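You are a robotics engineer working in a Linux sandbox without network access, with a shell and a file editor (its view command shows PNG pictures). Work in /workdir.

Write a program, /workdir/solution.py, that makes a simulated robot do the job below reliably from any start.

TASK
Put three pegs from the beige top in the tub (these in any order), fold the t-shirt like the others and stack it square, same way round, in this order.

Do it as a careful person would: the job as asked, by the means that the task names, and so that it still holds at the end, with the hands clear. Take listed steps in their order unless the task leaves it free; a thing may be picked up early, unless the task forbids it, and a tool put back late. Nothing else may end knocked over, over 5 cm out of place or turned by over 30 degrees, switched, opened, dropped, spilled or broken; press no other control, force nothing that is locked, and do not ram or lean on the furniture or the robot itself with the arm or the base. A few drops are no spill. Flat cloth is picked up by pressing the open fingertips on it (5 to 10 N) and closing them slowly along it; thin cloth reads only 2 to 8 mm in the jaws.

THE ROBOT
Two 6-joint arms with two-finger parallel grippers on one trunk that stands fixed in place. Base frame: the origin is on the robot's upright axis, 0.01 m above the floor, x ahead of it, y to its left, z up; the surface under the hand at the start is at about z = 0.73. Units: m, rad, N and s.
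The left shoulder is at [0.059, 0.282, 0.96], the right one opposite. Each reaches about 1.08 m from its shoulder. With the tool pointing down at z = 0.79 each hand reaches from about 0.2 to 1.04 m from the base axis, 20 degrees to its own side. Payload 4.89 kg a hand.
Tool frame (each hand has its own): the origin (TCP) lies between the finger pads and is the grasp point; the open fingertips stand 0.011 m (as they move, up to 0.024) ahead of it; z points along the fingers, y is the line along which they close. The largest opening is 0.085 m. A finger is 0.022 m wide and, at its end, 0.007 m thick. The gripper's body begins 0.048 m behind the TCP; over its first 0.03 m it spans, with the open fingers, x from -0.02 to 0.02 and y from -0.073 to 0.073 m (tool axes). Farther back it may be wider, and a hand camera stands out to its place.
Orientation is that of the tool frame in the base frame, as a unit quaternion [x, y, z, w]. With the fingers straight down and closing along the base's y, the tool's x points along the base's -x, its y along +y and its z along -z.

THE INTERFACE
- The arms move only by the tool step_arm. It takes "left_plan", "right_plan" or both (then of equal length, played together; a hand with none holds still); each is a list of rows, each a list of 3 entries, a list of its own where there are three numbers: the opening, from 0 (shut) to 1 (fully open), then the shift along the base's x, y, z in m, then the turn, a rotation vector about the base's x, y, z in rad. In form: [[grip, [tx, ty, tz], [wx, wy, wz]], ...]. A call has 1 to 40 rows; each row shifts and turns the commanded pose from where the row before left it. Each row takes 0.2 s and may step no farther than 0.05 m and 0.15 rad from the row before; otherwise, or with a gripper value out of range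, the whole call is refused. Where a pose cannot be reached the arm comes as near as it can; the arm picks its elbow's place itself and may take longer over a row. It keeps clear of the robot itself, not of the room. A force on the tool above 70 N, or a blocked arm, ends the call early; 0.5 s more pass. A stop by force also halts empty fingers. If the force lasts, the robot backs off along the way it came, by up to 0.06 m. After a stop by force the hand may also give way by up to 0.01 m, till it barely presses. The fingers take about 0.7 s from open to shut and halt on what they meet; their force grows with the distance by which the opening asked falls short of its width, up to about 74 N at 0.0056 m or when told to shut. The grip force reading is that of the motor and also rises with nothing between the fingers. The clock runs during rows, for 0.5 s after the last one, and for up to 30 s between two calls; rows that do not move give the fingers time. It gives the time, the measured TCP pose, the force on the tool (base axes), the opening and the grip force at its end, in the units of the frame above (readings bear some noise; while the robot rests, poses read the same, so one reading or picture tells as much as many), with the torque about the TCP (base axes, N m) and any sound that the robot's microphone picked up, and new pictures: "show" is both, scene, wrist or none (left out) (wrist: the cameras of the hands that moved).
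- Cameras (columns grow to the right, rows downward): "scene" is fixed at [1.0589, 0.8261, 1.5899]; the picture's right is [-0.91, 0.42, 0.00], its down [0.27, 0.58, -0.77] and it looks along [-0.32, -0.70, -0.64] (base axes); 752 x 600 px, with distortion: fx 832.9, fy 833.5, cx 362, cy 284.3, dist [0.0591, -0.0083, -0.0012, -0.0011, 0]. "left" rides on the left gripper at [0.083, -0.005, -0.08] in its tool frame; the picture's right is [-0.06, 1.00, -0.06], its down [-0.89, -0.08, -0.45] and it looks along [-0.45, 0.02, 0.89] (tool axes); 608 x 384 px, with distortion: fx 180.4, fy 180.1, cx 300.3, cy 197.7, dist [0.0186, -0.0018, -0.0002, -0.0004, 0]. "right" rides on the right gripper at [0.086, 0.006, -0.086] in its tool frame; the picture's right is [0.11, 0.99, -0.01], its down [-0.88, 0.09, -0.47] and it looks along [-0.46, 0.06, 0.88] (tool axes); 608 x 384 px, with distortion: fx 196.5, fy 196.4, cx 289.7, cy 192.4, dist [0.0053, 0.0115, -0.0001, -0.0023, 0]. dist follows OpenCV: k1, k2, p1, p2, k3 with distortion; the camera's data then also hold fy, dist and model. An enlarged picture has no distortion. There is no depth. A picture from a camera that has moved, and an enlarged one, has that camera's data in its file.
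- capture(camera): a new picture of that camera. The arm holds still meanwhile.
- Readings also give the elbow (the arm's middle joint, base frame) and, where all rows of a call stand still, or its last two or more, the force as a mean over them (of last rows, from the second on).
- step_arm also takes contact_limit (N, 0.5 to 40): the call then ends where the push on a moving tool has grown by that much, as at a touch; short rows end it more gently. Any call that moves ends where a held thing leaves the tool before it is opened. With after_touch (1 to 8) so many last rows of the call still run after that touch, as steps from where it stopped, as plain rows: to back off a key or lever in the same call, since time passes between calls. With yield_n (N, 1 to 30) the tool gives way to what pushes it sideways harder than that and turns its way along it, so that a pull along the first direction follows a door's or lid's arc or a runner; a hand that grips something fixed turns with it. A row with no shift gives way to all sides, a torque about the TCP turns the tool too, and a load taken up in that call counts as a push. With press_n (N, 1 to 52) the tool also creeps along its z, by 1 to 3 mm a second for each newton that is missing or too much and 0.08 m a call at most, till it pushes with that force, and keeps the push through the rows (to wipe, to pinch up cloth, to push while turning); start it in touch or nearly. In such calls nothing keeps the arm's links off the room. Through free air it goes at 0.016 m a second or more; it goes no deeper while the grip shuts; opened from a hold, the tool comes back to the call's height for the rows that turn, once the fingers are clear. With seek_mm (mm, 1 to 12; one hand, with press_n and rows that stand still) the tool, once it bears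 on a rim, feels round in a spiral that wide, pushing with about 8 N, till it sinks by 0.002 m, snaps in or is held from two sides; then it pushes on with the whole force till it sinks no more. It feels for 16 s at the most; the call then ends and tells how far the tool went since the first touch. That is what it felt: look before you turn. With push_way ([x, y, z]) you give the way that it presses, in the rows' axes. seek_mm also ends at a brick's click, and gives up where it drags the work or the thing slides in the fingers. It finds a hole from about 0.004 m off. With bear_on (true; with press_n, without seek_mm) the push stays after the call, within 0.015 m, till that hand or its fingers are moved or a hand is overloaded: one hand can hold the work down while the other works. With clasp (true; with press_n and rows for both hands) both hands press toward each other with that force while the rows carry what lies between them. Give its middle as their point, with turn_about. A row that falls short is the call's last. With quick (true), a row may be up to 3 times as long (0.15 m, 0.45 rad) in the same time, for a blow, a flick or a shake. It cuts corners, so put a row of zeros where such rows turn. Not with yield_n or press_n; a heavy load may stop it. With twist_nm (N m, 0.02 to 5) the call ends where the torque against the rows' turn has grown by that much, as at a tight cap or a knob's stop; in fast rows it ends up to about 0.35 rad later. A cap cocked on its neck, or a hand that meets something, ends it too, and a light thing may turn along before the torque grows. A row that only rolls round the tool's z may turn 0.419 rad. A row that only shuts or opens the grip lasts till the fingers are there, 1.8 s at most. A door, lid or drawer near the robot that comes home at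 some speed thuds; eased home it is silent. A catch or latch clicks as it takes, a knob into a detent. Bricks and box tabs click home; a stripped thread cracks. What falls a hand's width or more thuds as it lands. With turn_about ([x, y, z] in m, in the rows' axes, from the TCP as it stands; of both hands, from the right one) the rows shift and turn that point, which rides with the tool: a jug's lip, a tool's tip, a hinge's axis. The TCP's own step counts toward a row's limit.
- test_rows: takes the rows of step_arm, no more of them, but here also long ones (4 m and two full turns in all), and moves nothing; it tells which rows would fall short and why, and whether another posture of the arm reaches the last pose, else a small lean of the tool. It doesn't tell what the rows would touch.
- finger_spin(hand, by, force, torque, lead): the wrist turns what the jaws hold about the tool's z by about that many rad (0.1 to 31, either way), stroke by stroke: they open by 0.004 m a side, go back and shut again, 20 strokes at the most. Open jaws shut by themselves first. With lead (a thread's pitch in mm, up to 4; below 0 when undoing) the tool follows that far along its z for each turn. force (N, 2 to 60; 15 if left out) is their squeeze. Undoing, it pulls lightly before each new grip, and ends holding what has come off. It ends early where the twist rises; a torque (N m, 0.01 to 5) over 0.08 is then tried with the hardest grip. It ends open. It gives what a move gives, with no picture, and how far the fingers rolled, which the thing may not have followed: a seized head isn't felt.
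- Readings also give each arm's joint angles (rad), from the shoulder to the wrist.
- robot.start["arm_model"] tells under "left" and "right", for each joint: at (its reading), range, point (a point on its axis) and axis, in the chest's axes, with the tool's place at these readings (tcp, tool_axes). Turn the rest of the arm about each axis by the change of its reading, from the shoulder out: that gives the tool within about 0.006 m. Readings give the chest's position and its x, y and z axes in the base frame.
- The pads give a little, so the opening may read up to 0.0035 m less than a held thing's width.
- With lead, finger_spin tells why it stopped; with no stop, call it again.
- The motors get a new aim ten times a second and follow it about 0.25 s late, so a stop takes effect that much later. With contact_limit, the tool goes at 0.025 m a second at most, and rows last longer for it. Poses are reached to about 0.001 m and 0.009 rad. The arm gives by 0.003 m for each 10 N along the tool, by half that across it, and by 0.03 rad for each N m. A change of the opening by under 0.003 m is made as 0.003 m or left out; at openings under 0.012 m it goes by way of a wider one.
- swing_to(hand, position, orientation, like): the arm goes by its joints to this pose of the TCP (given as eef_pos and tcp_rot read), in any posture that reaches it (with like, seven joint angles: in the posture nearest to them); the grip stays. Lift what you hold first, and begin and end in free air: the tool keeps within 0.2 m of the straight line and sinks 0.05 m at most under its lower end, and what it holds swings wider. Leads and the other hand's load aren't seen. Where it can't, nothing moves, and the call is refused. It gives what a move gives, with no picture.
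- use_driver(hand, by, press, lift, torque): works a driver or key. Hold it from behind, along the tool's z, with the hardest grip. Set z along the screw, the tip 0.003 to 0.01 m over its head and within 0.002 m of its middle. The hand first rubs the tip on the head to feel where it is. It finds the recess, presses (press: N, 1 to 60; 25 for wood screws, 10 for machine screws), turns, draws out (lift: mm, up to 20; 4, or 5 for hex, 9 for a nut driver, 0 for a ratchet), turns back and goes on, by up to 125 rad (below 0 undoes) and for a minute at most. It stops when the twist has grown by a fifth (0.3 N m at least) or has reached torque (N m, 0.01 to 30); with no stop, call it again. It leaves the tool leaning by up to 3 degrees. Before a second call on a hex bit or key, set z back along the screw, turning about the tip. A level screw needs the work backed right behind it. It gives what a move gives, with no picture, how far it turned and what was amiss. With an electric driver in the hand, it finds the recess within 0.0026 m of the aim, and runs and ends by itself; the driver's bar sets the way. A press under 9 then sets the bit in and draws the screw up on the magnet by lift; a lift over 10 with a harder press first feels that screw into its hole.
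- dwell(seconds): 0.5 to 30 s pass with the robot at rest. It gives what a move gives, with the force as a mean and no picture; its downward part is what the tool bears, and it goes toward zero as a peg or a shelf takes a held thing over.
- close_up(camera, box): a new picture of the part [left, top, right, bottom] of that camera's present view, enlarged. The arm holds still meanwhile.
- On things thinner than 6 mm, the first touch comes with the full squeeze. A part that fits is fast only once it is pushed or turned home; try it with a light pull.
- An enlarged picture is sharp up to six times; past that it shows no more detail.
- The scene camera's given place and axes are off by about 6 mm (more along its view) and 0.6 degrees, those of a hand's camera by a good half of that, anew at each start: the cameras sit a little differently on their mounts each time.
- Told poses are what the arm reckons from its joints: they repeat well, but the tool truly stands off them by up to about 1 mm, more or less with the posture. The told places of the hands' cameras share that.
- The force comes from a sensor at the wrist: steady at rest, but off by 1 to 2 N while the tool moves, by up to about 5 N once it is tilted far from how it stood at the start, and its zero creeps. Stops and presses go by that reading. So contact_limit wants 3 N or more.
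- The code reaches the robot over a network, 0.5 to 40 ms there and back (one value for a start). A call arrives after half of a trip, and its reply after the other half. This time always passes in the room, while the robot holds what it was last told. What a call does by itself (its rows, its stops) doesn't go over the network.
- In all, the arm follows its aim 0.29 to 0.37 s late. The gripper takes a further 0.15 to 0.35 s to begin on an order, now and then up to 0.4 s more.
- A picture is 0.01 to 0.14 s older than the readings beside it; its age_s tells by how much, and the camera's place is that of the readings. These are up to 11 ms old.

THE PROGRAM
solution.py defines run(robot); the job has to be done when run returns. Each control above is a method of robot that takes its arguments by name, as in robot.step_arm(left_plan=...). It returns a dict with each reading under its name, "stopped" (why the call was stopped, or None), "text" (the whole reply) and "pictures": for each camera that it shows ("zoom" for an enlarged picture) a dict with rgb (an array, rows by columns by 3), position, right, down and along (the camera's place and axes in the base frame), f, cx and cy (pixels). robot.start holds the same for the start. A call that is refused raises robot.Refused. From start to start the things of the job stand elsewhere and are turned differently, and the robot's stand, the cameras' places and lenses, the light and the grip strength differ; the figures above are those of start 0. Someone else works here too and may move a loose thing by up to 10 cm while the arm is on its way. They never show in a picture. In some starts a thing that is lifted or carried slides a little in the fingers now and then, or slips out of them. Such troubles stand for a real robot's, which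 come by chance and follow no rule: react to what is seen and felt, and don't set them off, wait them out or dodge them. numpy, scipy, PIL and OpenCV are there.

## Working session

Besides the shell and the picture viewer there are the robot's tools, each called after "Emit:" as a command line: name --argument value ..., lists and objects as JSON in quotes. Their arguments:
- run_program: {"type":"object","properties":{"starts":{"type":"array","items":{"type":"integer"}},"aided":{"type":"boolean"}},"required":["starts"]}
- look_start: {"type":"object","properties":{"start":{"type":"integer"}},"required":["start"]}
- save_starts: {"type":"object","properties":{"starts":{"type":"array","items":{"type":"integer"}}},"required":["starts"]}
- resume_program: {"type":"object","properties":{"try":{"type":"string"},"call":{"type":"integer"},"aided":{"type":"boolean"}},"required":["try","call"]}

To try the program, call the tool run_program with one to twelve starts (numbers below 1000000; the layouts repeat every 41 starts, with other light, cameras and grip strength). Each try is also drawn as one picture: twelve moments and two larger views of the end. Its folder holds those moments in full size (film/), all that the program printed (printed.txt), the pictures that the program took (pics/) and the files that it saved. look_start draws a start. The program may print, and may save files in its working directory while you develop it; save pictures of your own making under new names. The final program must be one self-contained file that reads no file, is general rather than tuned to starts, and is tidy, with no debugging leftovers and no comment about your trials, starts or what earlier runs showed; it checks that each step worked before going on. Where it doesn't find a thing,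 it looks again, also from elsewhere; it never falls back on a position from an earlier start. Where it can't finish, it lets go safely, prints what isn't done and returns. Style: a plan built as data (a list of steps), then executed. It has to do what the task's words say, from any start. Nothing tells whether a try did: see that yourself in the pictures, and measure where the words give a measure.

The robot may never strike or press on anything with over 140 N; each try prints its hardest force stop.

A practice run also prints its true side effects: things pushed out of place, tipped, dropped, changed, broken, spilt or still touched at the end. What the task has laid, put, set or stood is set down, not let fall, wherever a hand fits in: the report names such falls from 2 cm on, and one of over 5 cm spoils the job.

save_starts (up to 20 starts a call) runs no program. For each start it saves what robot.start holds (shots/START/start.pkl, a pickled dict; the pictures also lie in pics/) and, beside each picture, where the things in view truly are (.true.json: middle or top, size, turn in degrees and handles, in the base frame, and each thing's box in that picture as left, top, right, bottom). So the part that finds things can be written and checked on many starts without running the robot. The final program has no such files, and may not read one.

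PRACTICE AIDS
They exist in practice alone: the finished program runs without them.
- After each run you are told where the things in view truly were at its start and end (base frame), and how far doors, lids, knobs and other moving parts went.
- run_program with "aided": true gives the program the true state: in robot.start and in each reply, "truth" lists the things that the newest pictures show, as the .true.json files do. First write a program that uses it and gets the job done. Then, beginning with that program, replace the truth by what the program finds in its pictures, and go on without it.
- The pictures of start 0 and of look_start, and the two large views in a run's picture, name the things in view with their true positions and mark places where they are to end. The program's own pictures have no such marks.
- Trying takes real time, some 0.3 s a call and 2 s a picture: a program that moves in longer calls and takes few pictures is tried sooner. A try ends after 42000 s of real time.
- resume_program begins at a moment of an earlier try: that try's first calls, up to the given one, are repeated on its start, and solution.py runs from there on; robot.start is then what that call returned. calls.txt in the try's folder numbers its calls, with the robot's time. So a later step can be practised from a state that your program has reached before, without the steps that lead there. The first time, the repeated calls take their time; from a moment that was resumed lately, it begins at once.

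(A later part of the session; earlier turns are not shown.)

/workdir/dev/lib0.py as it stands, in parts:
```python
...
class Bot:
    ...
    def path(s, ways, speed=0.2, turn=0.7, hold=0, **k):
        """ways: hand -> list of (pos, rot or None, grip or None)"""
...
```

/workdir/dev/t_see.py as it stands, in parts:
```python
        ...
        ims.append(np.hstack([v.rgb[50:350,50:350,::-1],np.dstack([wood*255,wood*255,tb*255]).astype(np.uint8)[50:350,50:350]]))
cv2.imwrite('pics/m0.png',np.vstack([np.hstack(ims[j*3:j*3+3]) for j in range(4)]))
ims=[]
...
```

Emit:
run_program --starts '[2,43,7,13]' --aided true

```text
start 2: the program ran to its end; ended at 263 s after 150 calls; force stops 0; side effects: none; picture: runs/006_start2/film.png
truly, at the start (base frame, m): peg middle [0.736, 0.295, 0.745], turned -74.0 degrees; shirt tub top [0.849, 0.237, 0.744], turned -73.0 degrees; peg middle [0.755, 0.113, 0.745], turned -112.0 degrees; peg middle [0.692, 0.267, 0.745], turned -59.0 degrees; striped t-shirt middle [0.856, -0.065, 0.742], its own corners (two of the hem, then the upper outer ends) [[0.652, 0.033, 0.742], [0.703, -0.231, 0.745], [0.982, -0.253, 0.743], [0.902, 0.157, 0.743]], the middle of its top edge [1.014, -0.034, 0.742], 100% lying open; folded blue t-shirt middle [0.807, -0.353, 0.769]; tub middle [0.849, 0.237, 0.756], turned -73.0 degrees; folded green t-shirt middle [0.813, -0.359, 0.75]
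truly, at the end (base frame, m): peg middle [0.872, 0.244, 0.749], turned -73.0 degrees; shirt tub top [0.849, 0.237, 0.744], turned -73.0 degrees; peg middle [0.852, 0.239, 0.749], turned -73.0 degrees; peg middle [0.83, 0.231, 0.749], turned -73.0 degrees; striped t-shirt middle [0.818, -0.351, 0.796], its own corners (two of the hem, then the upper outer ends) [[0.907, -0.331, 0.775], [0.882, -0.428, 0.775], [0.837, -0.373, 0.79], [0.812, -0.322, 0.799]], the middle of its top edge [0.896, -0.358, 0.801], 28% lying open; folded blue t-shirt middle [0.807, -0.353, 0.769]

start 43: the program ran to its end; ended at 245 s after 143 calls; force stops 0; side effects: none; picture: runs/006_start43/film.png
truly, at the start (base frame, m): peg middle [0.736, 0.295, 0.745], turned -74.0 degrees; shirt tub top [0.849, 0.237, 0.744], turned -73.0 degrees; peg middle [0.755, 0.113, 0.745], turned -112.0 degrees; peg middle [0.692, 0.267, 0.745], turned -59.0 degrees; striped t-shirt middle [0.856, -0.065, 0.742], its own corners (two of the hem, then the upper outer ends) [[0.652, 0.033, 0.742], [0.703, -0.231, 0.745], [0.982, -0.253, 0.743], [0.902, 0.157, 0.743]], the middle of its top edge [1.014, -0.034, 0.742], 100% lying open; tub middle [0.849, 0.237, 0.756], turned -73.0 degrees
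truly, at the end (base frame, m): peg middle [0.871, 0.244, 0.749], turned -73.0 degrees; shirt tub top [0.849, 0.237, 0.744], turned -73.0 degrees; peg middle [0.854, 0.239, 0.749], turned -73.0 degrees; peg middle [0.83, 0.231, 0.749], turned -73.0 degrees; striped t-shirt middle [0.79, -0.349, 0.796], its own corners (two of the hem, then the upper outer ends) [[0.871, -0.281, 0.789], [0.87, -0.447, 0.778], [0.775, -0.307, 0.789], [0.786, -0.395, 0.789]], the middle of its top edge [0.878, -0.347, 0.798], 30% lying open; folded blue t-shirt middle [0.807, -0.353, 0.769]

start 7: the program ran to its end; ended at 238 s after 139 calls; force stops 0; side effects: none; picture: runs/006_start7/film.png
truly, at the start (base frame, m): peg middle [0.665, -0.095, 0.738], turned -92.0 degrees; shirt tub top [0.874, -0.064, 0.738], turned -97.0 degrees; peg middle [0.731, -0.144, 0.738], turned -146.0 degrees; peg middle [0.774, -0.004, 0.738], turned -115.0 degrees; striped t-shirt middle [0.79, -0.341, 0.736], its own corners (two of the hem, then the upper outer ends) [[0.632, -0.178, 0.736], [0.588, -0.444, 0.738], [0.842, -0.562, 0.737], [0.911, -0.149, 0.737]], the middle of its top edge [0.949, -0.368, 0.735], 100% lying open; folded blue t-shirt middle [0.71, -0.661, 0.763]; folded green t-shirt middle [0.715, -0.668, 0.743]
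truly, at the end (base frame, m): peg middle [0.901, -0.064, 0.742], turned -97.0 degrees; shirt tub top [0.874, -0.064, 0.738], turned -97.0 degrees; peg middle [0.877, -0.062, 0.742], turned -97.0 degrees; peg middle [0.852, -0.058, 0.742], turned -97.0 degrees; striped t-shirt middle [0.778, -0.665, 0.788], its own corners (two of the hem, then the upper outer ends) [[0.798, -0.604, 0.777], [0.737, -0.693, 0.774], [0.793, -0.684, 0.775], [0.864, -0.599, 0.735]], the middle of its top edge [0.788, -0.63, 0.772], 25% lying open

start 13: the program ran to its end; ended at 239 s after 143 calls; force stops 0; side effects: none; picture: runs/006_start13/film.png
truly, at the start (base frame, m): peg middle [0.743, 0.136, 0.742], turned -85.0 degrees; shirt tub top [0.875, 0.042, 0.741], turned -90.0 degrees; peg middle [0.761, -0.017, 0.742], turned -129.0 degrees; peg middle [0.786, 0.084, 0.742], turned -75.0 degrees; striped t-shirt middle [0.818, -0.247, 0.741], its own corners (two of the hem, then the upper outer ends) [[0.645, -0.099, 0.739], [0.632, -0.368, 0.741], [0.899, -0.454, 0.74], [0.893, -0.163, 0.758]], the middle of its top edge [0.978, -0.248, 0.739], 98% lying open; folded blue t-shirt middle [0.707, -0.494, 0.767]
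truly, at the end (base frame, m): peg middle [0.9, 0.045, 0.746], turned -90.0 degrees; shirt tub top [0.875, 0.042, 0.741], turned -90.0 degrees; peg middle [0.879, 0.044, 0.746], turned -90.0 degrees; peg middle [0.854, 0.043, 0.746], turned -90.0 degrees; striped t-shirt middle [0.735, -0.492, 0.791], its own corners (two of the hem, then the upper outer ends) [[0.813, -0.477, 0.752], [0.811, -0.531, 0.756], [0.776, -0.596, 0.746], [0.741, -0.439, 0.797]], the middle of its top edge [0.797, -0.506, 0.783], 29% lying open; folded blue t-shirt middle [0.707, -0.494, 0.766]; folded green t-shirt middle [0.712, -0.501, 0.747]
```

```bash
cd /workdir; cat > sheet.py <<'E'
import sys,glob,cv2,numpy as np,os,pickle
# sheet.py run scale [starts] : one row per start with the cloth views
run,sc=sys.argv[1],float(sys.argv[2]); only=sys.argv[3:]
skip=int(os.environ.get('SKIP',0)); last=int(os.environ.get('LAST',99)); mx=int(os.environ.get('MAX',99))
rows=[]
for d in sorted(glob.glob(f'runs/{run}_*'),key=lambda d:int(d.split('start')[1].split('_')[0])):
    st=d.split('start')[1]
    if only and st not in only: continue
    ims=[]
    fs=[f for f in sorted(glob.glob(d+'/v*.jpg')) if 'survey' not in f and 'stow' not in f and os.environ.get('PAT','') in f]
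    for f in fs[skip:][-last:][:mx]:
        im=cv2.imread(f); im=im[85:-85,85:-85]
        im=cv2.resize(im,None,fx=sc,fy=sc,interpolation=cv2.INTER_AREA if sc<1 else cv2.INTER_CUBIC)
        cv2.putText(im,st+' '+os.path.basename(f)[1:11],(2,11),0,.38,(0,0,0),1); ims.append(im)
    if not ims: continue
    H=max(i.shape[0] for i in ims)
    rows.append(np.hstack([np.pad(i,((0,H-i.shape[0]),(0,2),(0,0))) for i in ims]))
per=int(os.environ.get('PER',1))
W=max(r.shape[1] for r in rows);H=max(r.shape[0] for r in rows)
rows=[np.pad(r,((0,H-r.shape[0]+2),(0,W-r.shape[1]),(0,0))) for r in rows]
while len(rows)%per: rows.append(rows[0]*0)
M=np.vstack([np.hstack(rows[i:i+per]) for i in range(0,len(rows),per)]);print(M.shape)
cv2.imwrite('pics/m0.png',M)
E
rm pics/m0.png; python3 sheet.py 006 .55; tail -qn 2 runs/006*/log.txt | cut -c1-420
```

```text
(1320, 2266, 3)
[143]  t=239.0 w=703 | r [0.5005, -0.4003, 1.0817] F[0.4, 0.1, -0.1] g0.0305 0.1 
z 0.7376 table (array([ 0.59882129, -0.2391701 ]), -0.1308996938995747) pile (array([ 0.70649404, -0.49265273]), -0.1753941914959647, (np.float64(0.1691741870213066), np.float64(0.15727104374318046))) err {'left': array([ 0.6, -0.9,  2.2, -8.2, -7.5,  5. ]), 'right': array([ 3.6, -1.2, -6.1,  7.5,  6.3,  3.8])}
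[150]  t=262.6 w=699 | r [0.5018, -0.3995, 1.0831] F[-0.5, 0.3, -0.1] g0.0304 0.0 
z 0.73980022999862 table (array([ 0.63838347, -0.07643814]), 0.10471975511965978) pile (array([ 0.8059399 , -0.35209897]), -0.08620545922142897, (np.float64(0.1715088987083837), np.float64(0.15875396588426224))) err {'left': array([ 0.5,  0.1, -4.1, -5.1,  5.7, 12.1]), 'right': array([ 1.8, -1.5,  7.5,  2.1, -2.7, -7.1])}
[143]  t=245.4 w=679 | r [0.4995, -0.4, 1.0831] F[0.5, 0.5, -0.3] g0.0301 0.1 
z 0.73950022999793 table (array([ 0.63738347, -0.06893233]), 0.10471975511965978) pile (array([ 0.80569023, -0.35173354]), -0.08837686761622487, (np.float64(0.167684789699157), np.float64(0.15558031504660494))) err {'left': array([ 0.9, -0.1,  1.8,  3.6,  0.4,  2.5]), 'right': array([-3.4,  0.8, 11.4, -1.9, -2.2,  1.6])}
[139]  t=238.4 w=654 | r [0.5009, -0.3992, 1.0833] F[0.2, 0.2, 0.4] g0.0301 0.0 
z 0.73410022999678 table (array([ 0.56849516, -0.32057964]), -0.24434609527920614) pile (array([ 0.70997101, -0.65911283]), -0.1973954973674905, (np.float64(0.1682676471345509), np.float64(0.15650067633042275))) err {'left': array([ 0.3,  2. ,  0.8, -1.1,  5.8,  6.4]), 'right': array([ 3.5, -1.7,  3.2,  2.2,  6.2, -1.7])}
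```

View /workdir/pics/m0.png

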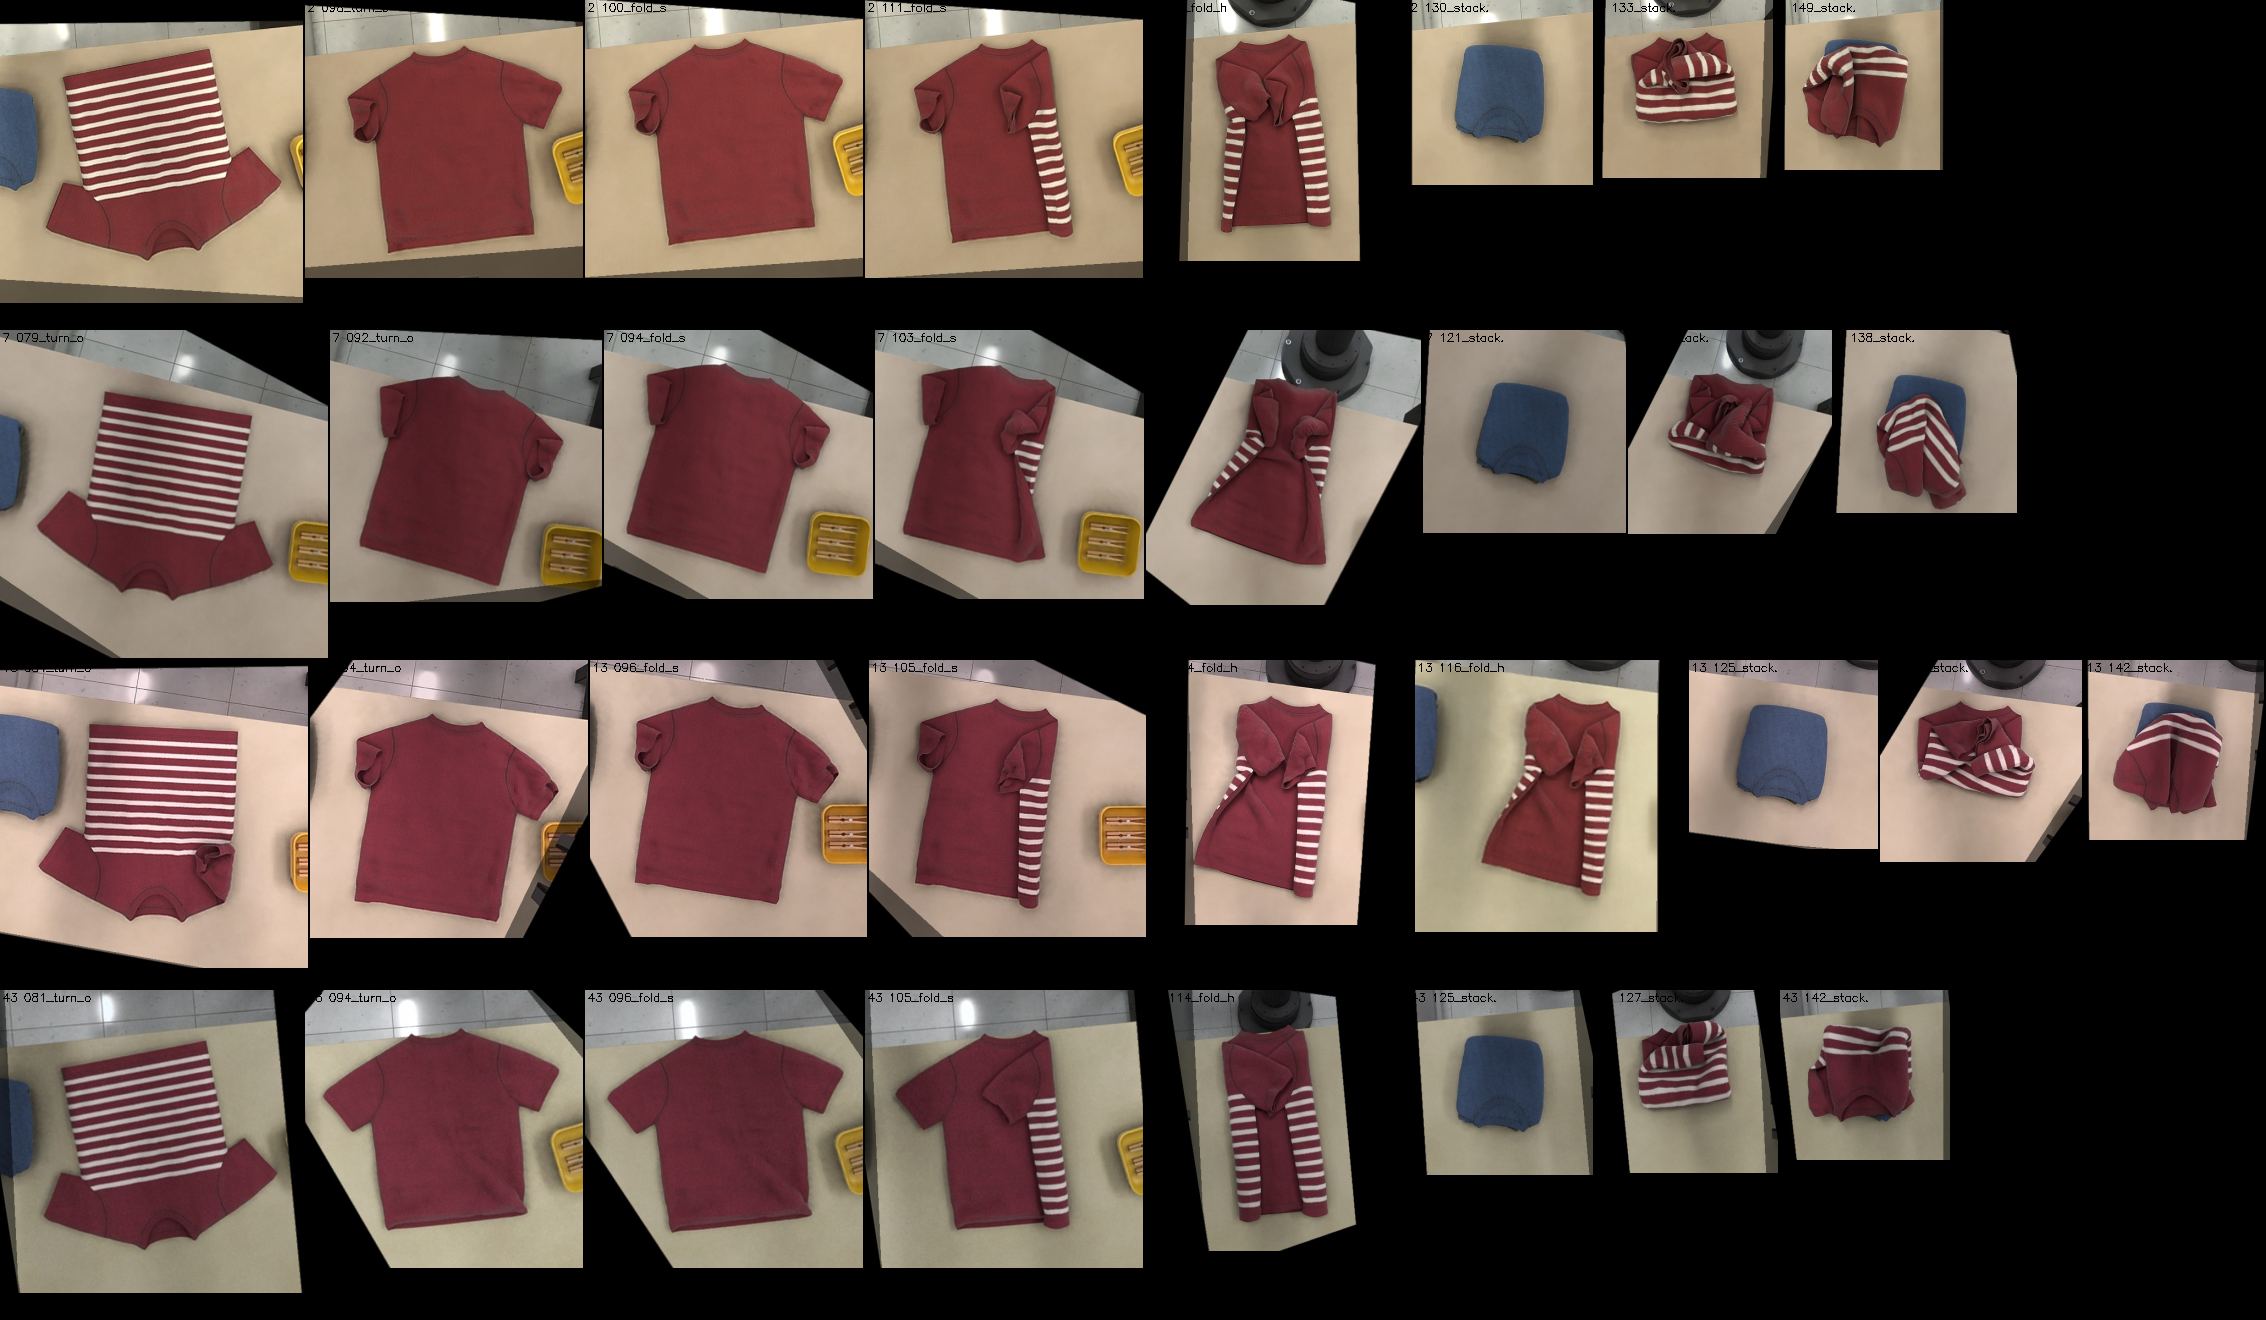

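```bash
cd /workdir && cat src/a_geom.py src/b_see.py
```

```text
"""Pegs into the tub, then the t-shirt folded like those on the pile and stacked on it.

The shirt lies face up, so it is first turned over by drawing it across the table's near
edge.  Its sides are folded onto its back, its hem is folded up to the collar, and the
packet is taken by its fold and laid on the pile, which brings the front to the top again.

A pose is [x, y, z, yaw, lean_x, lean_y]: the place of the shut fingertips, the hand's turn
about the vertical, and the way (length: the angle) that the fingers point off straight down.
"""
from collections import namedtuple
from itertools import combinations, product

import cv2
import numpy as np
from scipy import ndimage, optimize
from scipy.spatial.transform import Rotation

HANDS = ("left", "right")
SIDE = {"left": 1, "right": -1}
OTHER = {"left": "right", "right": "left"}
OPEN = 0.085        # widest gap of the jaws
TIP = 0.023         # nearly shut fingertips stand this far ahead of the TCP
ROW_TIME = 0.2
STRETCH = 0.803     # most that is asked of upper arm and forearm together
DOWN = Rotation.from_quat([0, 1, 0, 0])


class Trouble(Exception):
    """A step cannot be finished."""


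# ---------------------------------------------------------------- geometry

def heading(angle):
    return np.array([np.cos(angle), np.sin(angle)])


def bearing(vector):
    return float(np.arctan2(vector[1], vector[0]))


def length(vector):
    return float(np.linalg.norm(vector))


def nearest_turn(angle, to, period=np.pi):
    """The angle, shifted by whole periods to lie nearest to another."""
    return to + (angle - to + period / 2) % period - period / 2


class Frame:
    """Axes on the table: u ahead, v to the left of it."""

    def __init__(self, origin, yaw):
        self.origin, self.yaw = np.array(origin[:2], float), float(yaw)
        self.u, self.v = heading(yaw), heading(yaw + np.pi / 2)

    def at(self, u, v):
        return self.origin + np.multiply.outer(u, self.u) + np.multiply.outer(v, self.v)

    def world(self, points):
        points = np.asarray(points)
        return self.at(points[..., 0], points[..., 1])

    def local(self, points):
        return (np.asarray(points) - self.origin) @ np.array([self.u, self.v]).T

    def box(self, u0, u1, v0, v1):
        return self.world([(u0, v0), (u1, v0), (u1, v1), (u0, v1)])


def make_pose(xy, z, yaw, lean=(0.0, 0.0)):
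    return np.array([xy[0], xy[1], z, yaw, lean[0], lean[1]], float)


def shifted(pose, xy=(0.0, 0.0), z=0.0):
    return pose + [xy[0], xy[1], z, 0, 0, 0]


def attitude(pose):
    lean = Rotation.from_rotvec([pose[5], -pose[4], 0])
    return lean * Rotation.from_rotvec([0, 0, pose[3]]) * DOWN


def tcp_of(pose):
    return pose[:3] - attitude(pose).apply([0, 0, TIP])


def pose_of(tcp, rotation):
    fingers = rotation.apply([0, 0, 1])
    lean = heading(bearing(fingers)) * np.arctan2(length(fingers[:2]), -fingers[2])
    upright = Rotation.from_rotvec([-lean[1], lean[0], 0]) * rotation
    tip = tcp + TIP * fingers
    return make_pose(tip, tip[2], bearing(upright.apply([-1, 0, 0])), lean)


def shoulder(hand):
    return np.array([0.06, SIDE[hand] * 0.42, 0.96])


def stretch(hand, tip, fingers):
    """Span from shoulder to first wrist joint for fingertips at tip (one or many)."""
    wrist = tip - (0.242 + TIP) * fingers - shoulder(hand)
    radius = np.maximum(np.hypot(wrist[..., 0], wrist[..., 1]), 0.14)
    pan = np.arctan2(wrist[..., 1], wrist[..., 0]) + SIDE[hand] * np.arcsin(0.133 / radius)
    link = np.cross(fingers, np.stack([-np.sin(pan), np.cos(pan), 0 * pan], -1))
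    joint = wrist - 0.1 * link / np.linalg.norm(link, axis=-1, keepdims=True)
    return np.hypot(joint[..., 0] * np.cos(pan) + joint[..., 1] * np.sin(pan), joint[..., 2])


def pose_stretch(hand, pose):
    return float(stretch(hand, pose[:3], attitude(pose).apply([0, 0, 1])))


def reaches(hand, pose):
    return pose_stretch(hand, pose) <= STRETCH


def leaned(hand, pose, way=None, most=0.8, span=STRETCH):
    """The pose with the fingers leaning outward (or along way) as far as reach calls for."""
    outward = heading(bearing(pose[:3] - shoulder(hand)))
    way = outward if way is None else way * np.sign(way @ outward)
    pose = pose.copy()
    while pose_stretch(hand, pose) > span and length(pose[4:]) < most:
        pose[4:] += 0.02 * way
    return pose


# ---------------------------------------------------------------- seeing

Bar = namedtuple("Bar", "centre yaw")
Box = namedtuple("Box", "frame length width")

# Half outline of the flat shirt: u runs from the collar's points to the hem.
SHIRT_LENGTH = 0.358
HALF_BODY = 0.135
CUFF_TOP, CUFF_BOTTOM = np.array([0.095, 0.218]), np.array([0.168, 0.173])
HALF_OUTLINE = np.array([(0.013, 0.0), (0.011, 0.03), (0.0, 0.048), (0.012, 0.064), CUFF_TOP,
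                         CUFF_BOTTOM, (0.153, HALF_BODY), (SHIRT_LENGTH, HALF_BODY)])
OUTLINE = np.vstack([HALF_OUTLINE, HALF_OUTLINE[:0:-1] * [1, -1]])


def camera_axes(picture):
    return np.array([picture["right"], picture["down"], picture["along"]])


def rays_to(picture, xy, z):
    points = np.concatenate([xy, np.full(xy.shape[:-1] + (1,), z)], -1)
    return (points - picture["position"]) @ camera_axes(picture).T


def land(picture, rays, z):
    ways, eye = rays @ camera_axes(picture), picture["position"]
    return eye[:2] + ways[:, :2] * (z - eye[2]) / ways[:, 2:]


def match_views(one, other):
    """Places of the same corners in two top views."""
    usable = one.on_table & other.on_table & ~(one.yellow | one.blue)
    usable = one.morph(usable, cv2.MORPH_ERODE, 0.04).astype(np.uint8)
    greys = [np.clip(170 * np.exp(view.light), 0, 255).astype(np.uint8) for view in (one, other)]
    greys = [np.where(one.on_table & other.on_table, grey, np.uint8(170)) for grey in greys]
    seeds = cv2.goodFeaturesToTrack(greys[0], 80, 0.12, 8, mask=usable, blockSize=7)
    if seeds is None:
        return np.zeros((0, 2)), np.zeros((0, 2))
    moved, found, _ = cv2.calcOpticalFlowPyrLK(*greys, seeds, None, winSize=(21, 21), maxLevel=3)
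    good = (found[:, 0] > 0) & (np.linalg.norm(moved - seeds, axis=-1)[:, 0] * one.cell < 0.02)
    return tuple(one.corner + one.cell * cells[good, 0, ::-1] for cells in (seeds, moved))


class Mount:
    """A hand camera as it sits on the tool."""

    def __init__(self, picture, tcp, rotation):
        back = rotation.inv()
        self.place = back.apply(picture["position"] - tcp)
        self.axes = back.apply([picture["right"], picture["down"], picture["along"]])
        self.lens = {key: picture[key] for key in ("f", "fy", "cx", "cy")}
        self.rows, self.columns = picture["rgb"].shape[:2]
        to_tips = np.array([0.014, 0, 0.026]) - self.place
        self.off_fingers = self.axes @ [to_tips[2], 0, -to_tips[0]]
        self.error = np.zeros(6)

    def corrected(self, picture, error=None):
        """The picture with the camera's shift and turn on its bracket taken out."""
        error = self.error if error is None else error
        axes = camera_axes(picture)
        right, down, along = Rotation.from_rotvec(error[3:]).as_matrix() @ axes
        return dict(picture, position=picture["position"] + error[:3] @ axes,
                    right=right, down=down, along=along)

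    def calibrate(self, pictures, centre, z, table):
        """Finds the error that makes several pictures of flat things agree."""
        for _ in range(2):
            shots = [self.corrected(picture) for picture in pictures]
            views = [TopView(shot, self, centre, z, 0.2, table=table) for shot in shots]
            matches = []
            for a, b in combinations(range(len(views)), 2):
                places = match_views(views[a], views[b])
                matches.append([(pictures[i], rays_to(shots[i], xy, z)) for i, xy in zip((a, b), places)])

            def misfit(error):
                gaps = [error / ([0.004] * 3 + [0.007] * 3)]
                for pair in matches:
                    one, other = (land(self.corrected(p, error), rays, z) for p, rays in pair)
                    gaps.append((one - other).ravel() / 0.001)
                return np.concatenate(gaps)

            self.error = optimize.least_squares(misfit, self.error, loss="soft_l1", x_scale=0.003).x
        if length(self.error[:3]) > 0.015 or length(self.error[3:]) > 0.03:
            self.error = np.zeros(6)

    def shows(self, rays, margin):
        """Which rays (camera axes) are in the picture and clear of the fingers."""
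        depth = np.maximum(rays[..., 2], 1e-6)
        column = self.lens["cx"] + self.lens["f"] * rays[..., 0] / depth
        row = self.lens["cy"] + self.lens["fy"] * rays[..., 1] / depth
        return ((column > margin) & (column < self.columns - margin) & (row > margin)
                & (row < self.rows - margin) & (rays @ self.off_fingers > 0))


class TopView:
    """A hand camera's picture laid out on a level plane, with its colours sorted."""

    def __init__(self, picture, mount, centre, z, half=0.35, cell=0.001, table=None):
        self.cell, self.z, self.eye = cell, z, picture["position"]
        self.corner = np.asarray(centre[:2]) - half
        count = int(2 * half / cell)
        self.xy = self.corner + cell * np.stack(np.indices((count, count)), -1)
        rays = rays_to(picture, self.xy, z)
        column, row = self._pixels(picture, rays)
        rows, columns = picture["rgb"].shape[:2]
        self.seen = (mount.shows(rays, -30) & (column > 1) & (column < columns - 2)
                     & (row > 1) & (row < rows - 2))
        self.rgb = cv2.remap(picture["rgb"], column, row, cv2.INTER_CUBIC)
        self.log = np.log(cv2.GaussianBlur(self.rgb.astype(np.float32), (0, 0), 0.8) + 4)
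        self.on_table = self.seen & (table.local(self.xy)[..., 0] > 0 if table
                                     else self.xy[..., 0] > 0.68)
        self._sort_colours()

    @staticmethod
    def _pixels(picture, rays):
        depth = np.maximum(rays[..., 2], 0.02)
        x, y = rays[..., 0] / depth, rays[..., 1] / depth
        k1, k2, p1, p2, k3 = picture.get("dist", np.zeros(5))
        r2 = x * x + y * y
        radial = 1 + r2 * (k1 + r2 * (k2 + r2 * k3))
        x, y = (x * radial + 2 * p1 * x * y + p2 * (r2 + 2 * x * x),
                y * radial + p1 * (r2 + 2 * y * y) + 2 * p2 * x * y)
        column = picture["cx"] + picture["f"] * x
        row = picture["cy"] + picture.get("fy", picture["f"]) * y
        return column.clip(-9, 9e3).astype(np.float32), row.clip(-9, 9e3).astype(np.float32)

    def _sort_colours(self):
        """Colours are taken relative to the table's, which cancels the camera's cast."""
        light = self.log[..., 1]
        warm, cool = self.log[..., 0] - light, self.log[..., 2] - light
        plain = self.on_table & (np.abs(warm - 0.1) < 0.3) & (np.abs(cool + 0.2) < 0.35)
        plain = plain if plain.sum() > 50 else np.ones_like(plain)
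        plain &= light > np.percentile(light[plain], 90) - 0.5
        self.warm, self.cool, self.light = (c - np.median(c[plain]) for c in (warm, cool, light))
        self.red = self.seen & (self.warm > 0.28) & (self.cool > -0.08)
        self.blue = self.seen & (self.cool - self.warm > 0.42) & (self.warm < -0.1) & (self.light > -1.5)
        self.yellow = self.seen & (self.cool < -0.5) & (self.light > -0.8)

    def disc(self, diameter):
        size = int(diameter / self.cell) | 1
        return cv2.getStructuringElement(cv2.MORPH_ELLIPSE, (size, size))

    def morph(self, mask, operation, diameter):
        return cv2.morphologyEx(mask.astype(np.uint8), operation, self.disc(diameter)) > 0

    def area(self, mask):
        return float(mask.sum()) * self.cell ** 2

    def largest(self, mask, least_area):
        labels, count = ndimage.label(mask)
        if count:
            blob = labels == 1 + np.argmax(np.bincount(labels.ravel())[1:])
            if self.area(blob) >= least_area:
                return ndimage.binary_fill_holes(blob)
        return None

    def whole(self, blob):
        """Whether the picture shows the blob with table all round it."""
        if blob is None or blob[[0, -1]].any() or blob[:, [0, -1]].any():
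            return False
        return not (self.morph(blob, cv2.MORPH_DILATE, 0.006) & ~self.seen).any()

    def outline(self, blob):
        contours, _ = cv2.findContours(blob.astype(np.uint8), cv2.RETR_EXTERNAL, cv2.CHAIN_APPROX_NONE)
        return self.corner + self.cell * max(contours, key=len)[:, 0, ::-1]

    def inside(self, polygon):
        mask = np.zeros(self.seen.shape, np.uint8)
        cells = np.round((polygon - self.corner) / self.cell).astype(np.int32)
        return cv2.fillPoly(mask, [cells[:, ::-1].copy()], 1) > 0

    def sample(self, image, points):
        cells = np.moveaxis((np.asarray(points) - self.corner) / self.cell, -1, 0)
        return ndimage.map_coordinates(image.astype(np.float32), cells, order=1)

    def shirt(self):
        """The shirt's red cloth together with the white stripes between."""
        red = self.morph(self.red, cv2.MORPH_OPEN, 0.004)
        return self.largest(self.morph(red, cv2.MORPH_CLOSE, 0.018), 0.008)

    def pile(self):
        return self.largest(self.morph(self.blue & self.on_table, cv2.MORPH_OPEN, 0.006), 0.008)

    def tub(self):
        solid = ndimage.binary_fill_holes(self.morph(self.yellow & self.on_table, cv2.MORPH_CLOSE, 0.004))
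        return self.largest(self.morph(solid, cv2.MORPH_OPEN, 0.024), 0.003)


def fit_box(points, yaw):
    """The smallest rectangle round the points, its u axis the one nearest to yaw."""
    angle = cv2.minAreaRect((points * 1000).astype(np.float32))[2]
    axes = Frame((0, 0), nearest_turn(np.radians(angle), yaw, np.pi / 2))
    return bounding_box(points, axes.yaw)


def bounding_box(points, yaw):
    axes = Frame((0, 0), yaw)
    low, high = axes.local(points).min(0), axes.local(points).max(0)
    return Box(Frame(axes.world((low + high) / 2), yaw), *(high - low))


def find_bars(view, wood, where):
    """Peg-shaped bars in a map of how wooden each cell looks (0 to 1), best first."""
    wood = np.where(where, wood, 0).astype(np.float32)
    reach = int(0.04 / view.cell)
    offsets = view.cell * (np.stack(np.indices((2 * reach + 1,) * 2), -1) - reach)
    yaws = np.radians(np.arange(0, 180, 10))
    scores = []
    for yaw in yaws:
        along, across = np.abs(np.moveaxis(Frame((0, 0), yaw).local(offsets), -1, 0))
        core = (along < 0.033) & (across < 0.0055)
        flanks = (along < 0.033) & (across > 0.008) & (across < 0.013)
        scores.append(cv2.filter2D(wood, -1, core / core.sum() - 0.5 * flanks / flanks.sum()))
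    best, which = np.max(scores, 0), np.argmax(scores, 0)
    bars = []
    while best.max() > 0.33:
        cell = np.unravel_index(best.argmax(), best.shape)
        frame = Frame(view.xy[cell], yaws[which[cell]])
        best[cell] = 0
        for _ in range(3):
            local = frame.local(view.xy)
            body = (np.abs(local) < [0.048, 0.011]).all(-1) & (wood > 0.4)
            if body.sum() < 20:
                break
            points = view.xy[body]
            frame = Frame(points.mean(0), bearing(np.linalg.eigh(np.cov(points.T))[1][:, 1]))
            ends = np.percentile(frame.local(points)[:, 0], [0.5, 99.5])
            frame = Frame(frame.at(ends.mean(), 0), frame.yaw)
        else:
            if 0.05 < ends[1] - ends[0] < 0.09:
                bars.append(Bar(frame.origin, frame.yaw))
        best[(np.abs(frame.local(view.xy)) < [0.05, 0.011]).all(-1)] = 0
    return bars


def find_table_edge(view, near):
    """The table's near edge, as the plainest straight step of colour short of a point."""
    along = np.arange(-0.25, 0.25, 0.005)
    back = np.arange(-0.2, 0.0, 0.002)
    cloth = view.morph(view.red | view.blue, cv2.MORPH_DILATE, 0.012)
    best = (0.0, None)
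    for yaw in np.radians(np.arange(-25, 25.1, 0.5)):
        frame = Frame(near, yaw)
        points = frame.at(*np.meshgrid(back, along, indexing="ij"))
        usable = view.sample(view.seen & ~cloth, points) > 0.99
        colour = np.stack([view.sample(c, points) for c in (view.light, 3 * view.warm, 3 * view.cool)], -1)
        step = np.linalg.norm(colour[4:] - colour[:-4], axis=-1)
        score = (np.minimum(step, 0.3) * (usable[4:] & usable[:-4])).mean(1)
        score = ndimage.gaussian_filter1d(score, 1.5)
        if score.max() > best[0]:
            best = (score.max(), Frame(frame.at(back[2 + score.argmax()], 0), yaw))
    return best[1] if best[0] > 0.08 else None


def fit_shirt(view, blob, yaw, lower_only=False):
    """Where the flat shirt's outline best agrees with the blob's; u runs collar to hem."""
    closed = np.vstack([OUTLINE, OUTLINE[:1]])
    marks = np.vstack([np.linspace(a, b, int(length(b - a) / 0.006) + 1, endpoint=False)
                       for a, b in zip(closed, closed[1:])])
    weight = np.where(marks[:, 0] > 0.17, 1.0, 0.15 if lower_only else 1.0)
    distance = view.cell * (ndimage.distance_transform_edt(blob) - ndimage.distance_transform_edt(~blob))
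    distance = distance.astype(np.float32)
    middle = np.array([0.18, 0.0])

    def misfit(state, scale):
        gaps = view.sample(distance, Frame(state, state[2]).world(marks - middle))
        return float(weight @ (gaps ** 2 / (gaps ** 2 + scale ** 2)))

    fits = []
    for turn in (-0.4, -0.2, 0.0, 0.2, 0.4):
        state = np.append(view.xy[blob].mean(0), yaw + turn)
        for scale in (0.02, 0.005):
            simplex = state + np.vstack([np.zeros(3), np.diag([scale, scale, 5 * scale])])
            state = optimize.minimize(misfit, state, (scale,), "Nelder-Mead", options={
                "initial_simplex": simplex, "xatol": 3e-4, "fatol": 0.02}).x
        fits.append((misfit(state, 0.005), tuple(state)))
    state = min(fits)[1]
    return Frame(Frame(state, state[2]).world(-middle), state[2])


def find_pegs(view, tub):
    """The pegs that lie on the table outside the tub."""
    wood = np.clip((view.warm - view.cool - 0.12) / 0.25, 0, 1) * (view.cool < -0.03)
    near_tub = view.inside(tub.frame.box(*np.array([-1, 1, -1, 1]) * (tub.length / 2 + 0.002)))
    solid = view.tub()
    if solid is not None:
        near_tub = view.morph(solid, cv2.MORPH_DILATE, 0.006)
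    else:
        near_tub |= view.morph(view.morph(view.yellow, cv2.MORPH_OPEN, 0.02), cv2.MORPH_DILATE, 0.008)
    return find_bars(view, wood, view.on_table & ~near_tub)


def fit_pile(view, blob):
    """The top shirt of the pile; u runs from its fold to its collar, known by the notch."""
    points = view.outline(blob)
    first = fit_box(points, 0.0).frame.yaw

    def notch(box):
        u, v = box.frame.local(points).T
        tips = [u[(side * v > 0.03) & (side * v < 0.06)].max() for side in (1, -1)]
        return np.mean(tips) - u[np.abs(v) < 0.02].max() + 0.2 * (box.length - box.width)

    return max((bounding_box(points, nearest_turn(first + k * np.pi / 2, 0, 2 * np.pi))
                for k in range(4)), key=notch)
```

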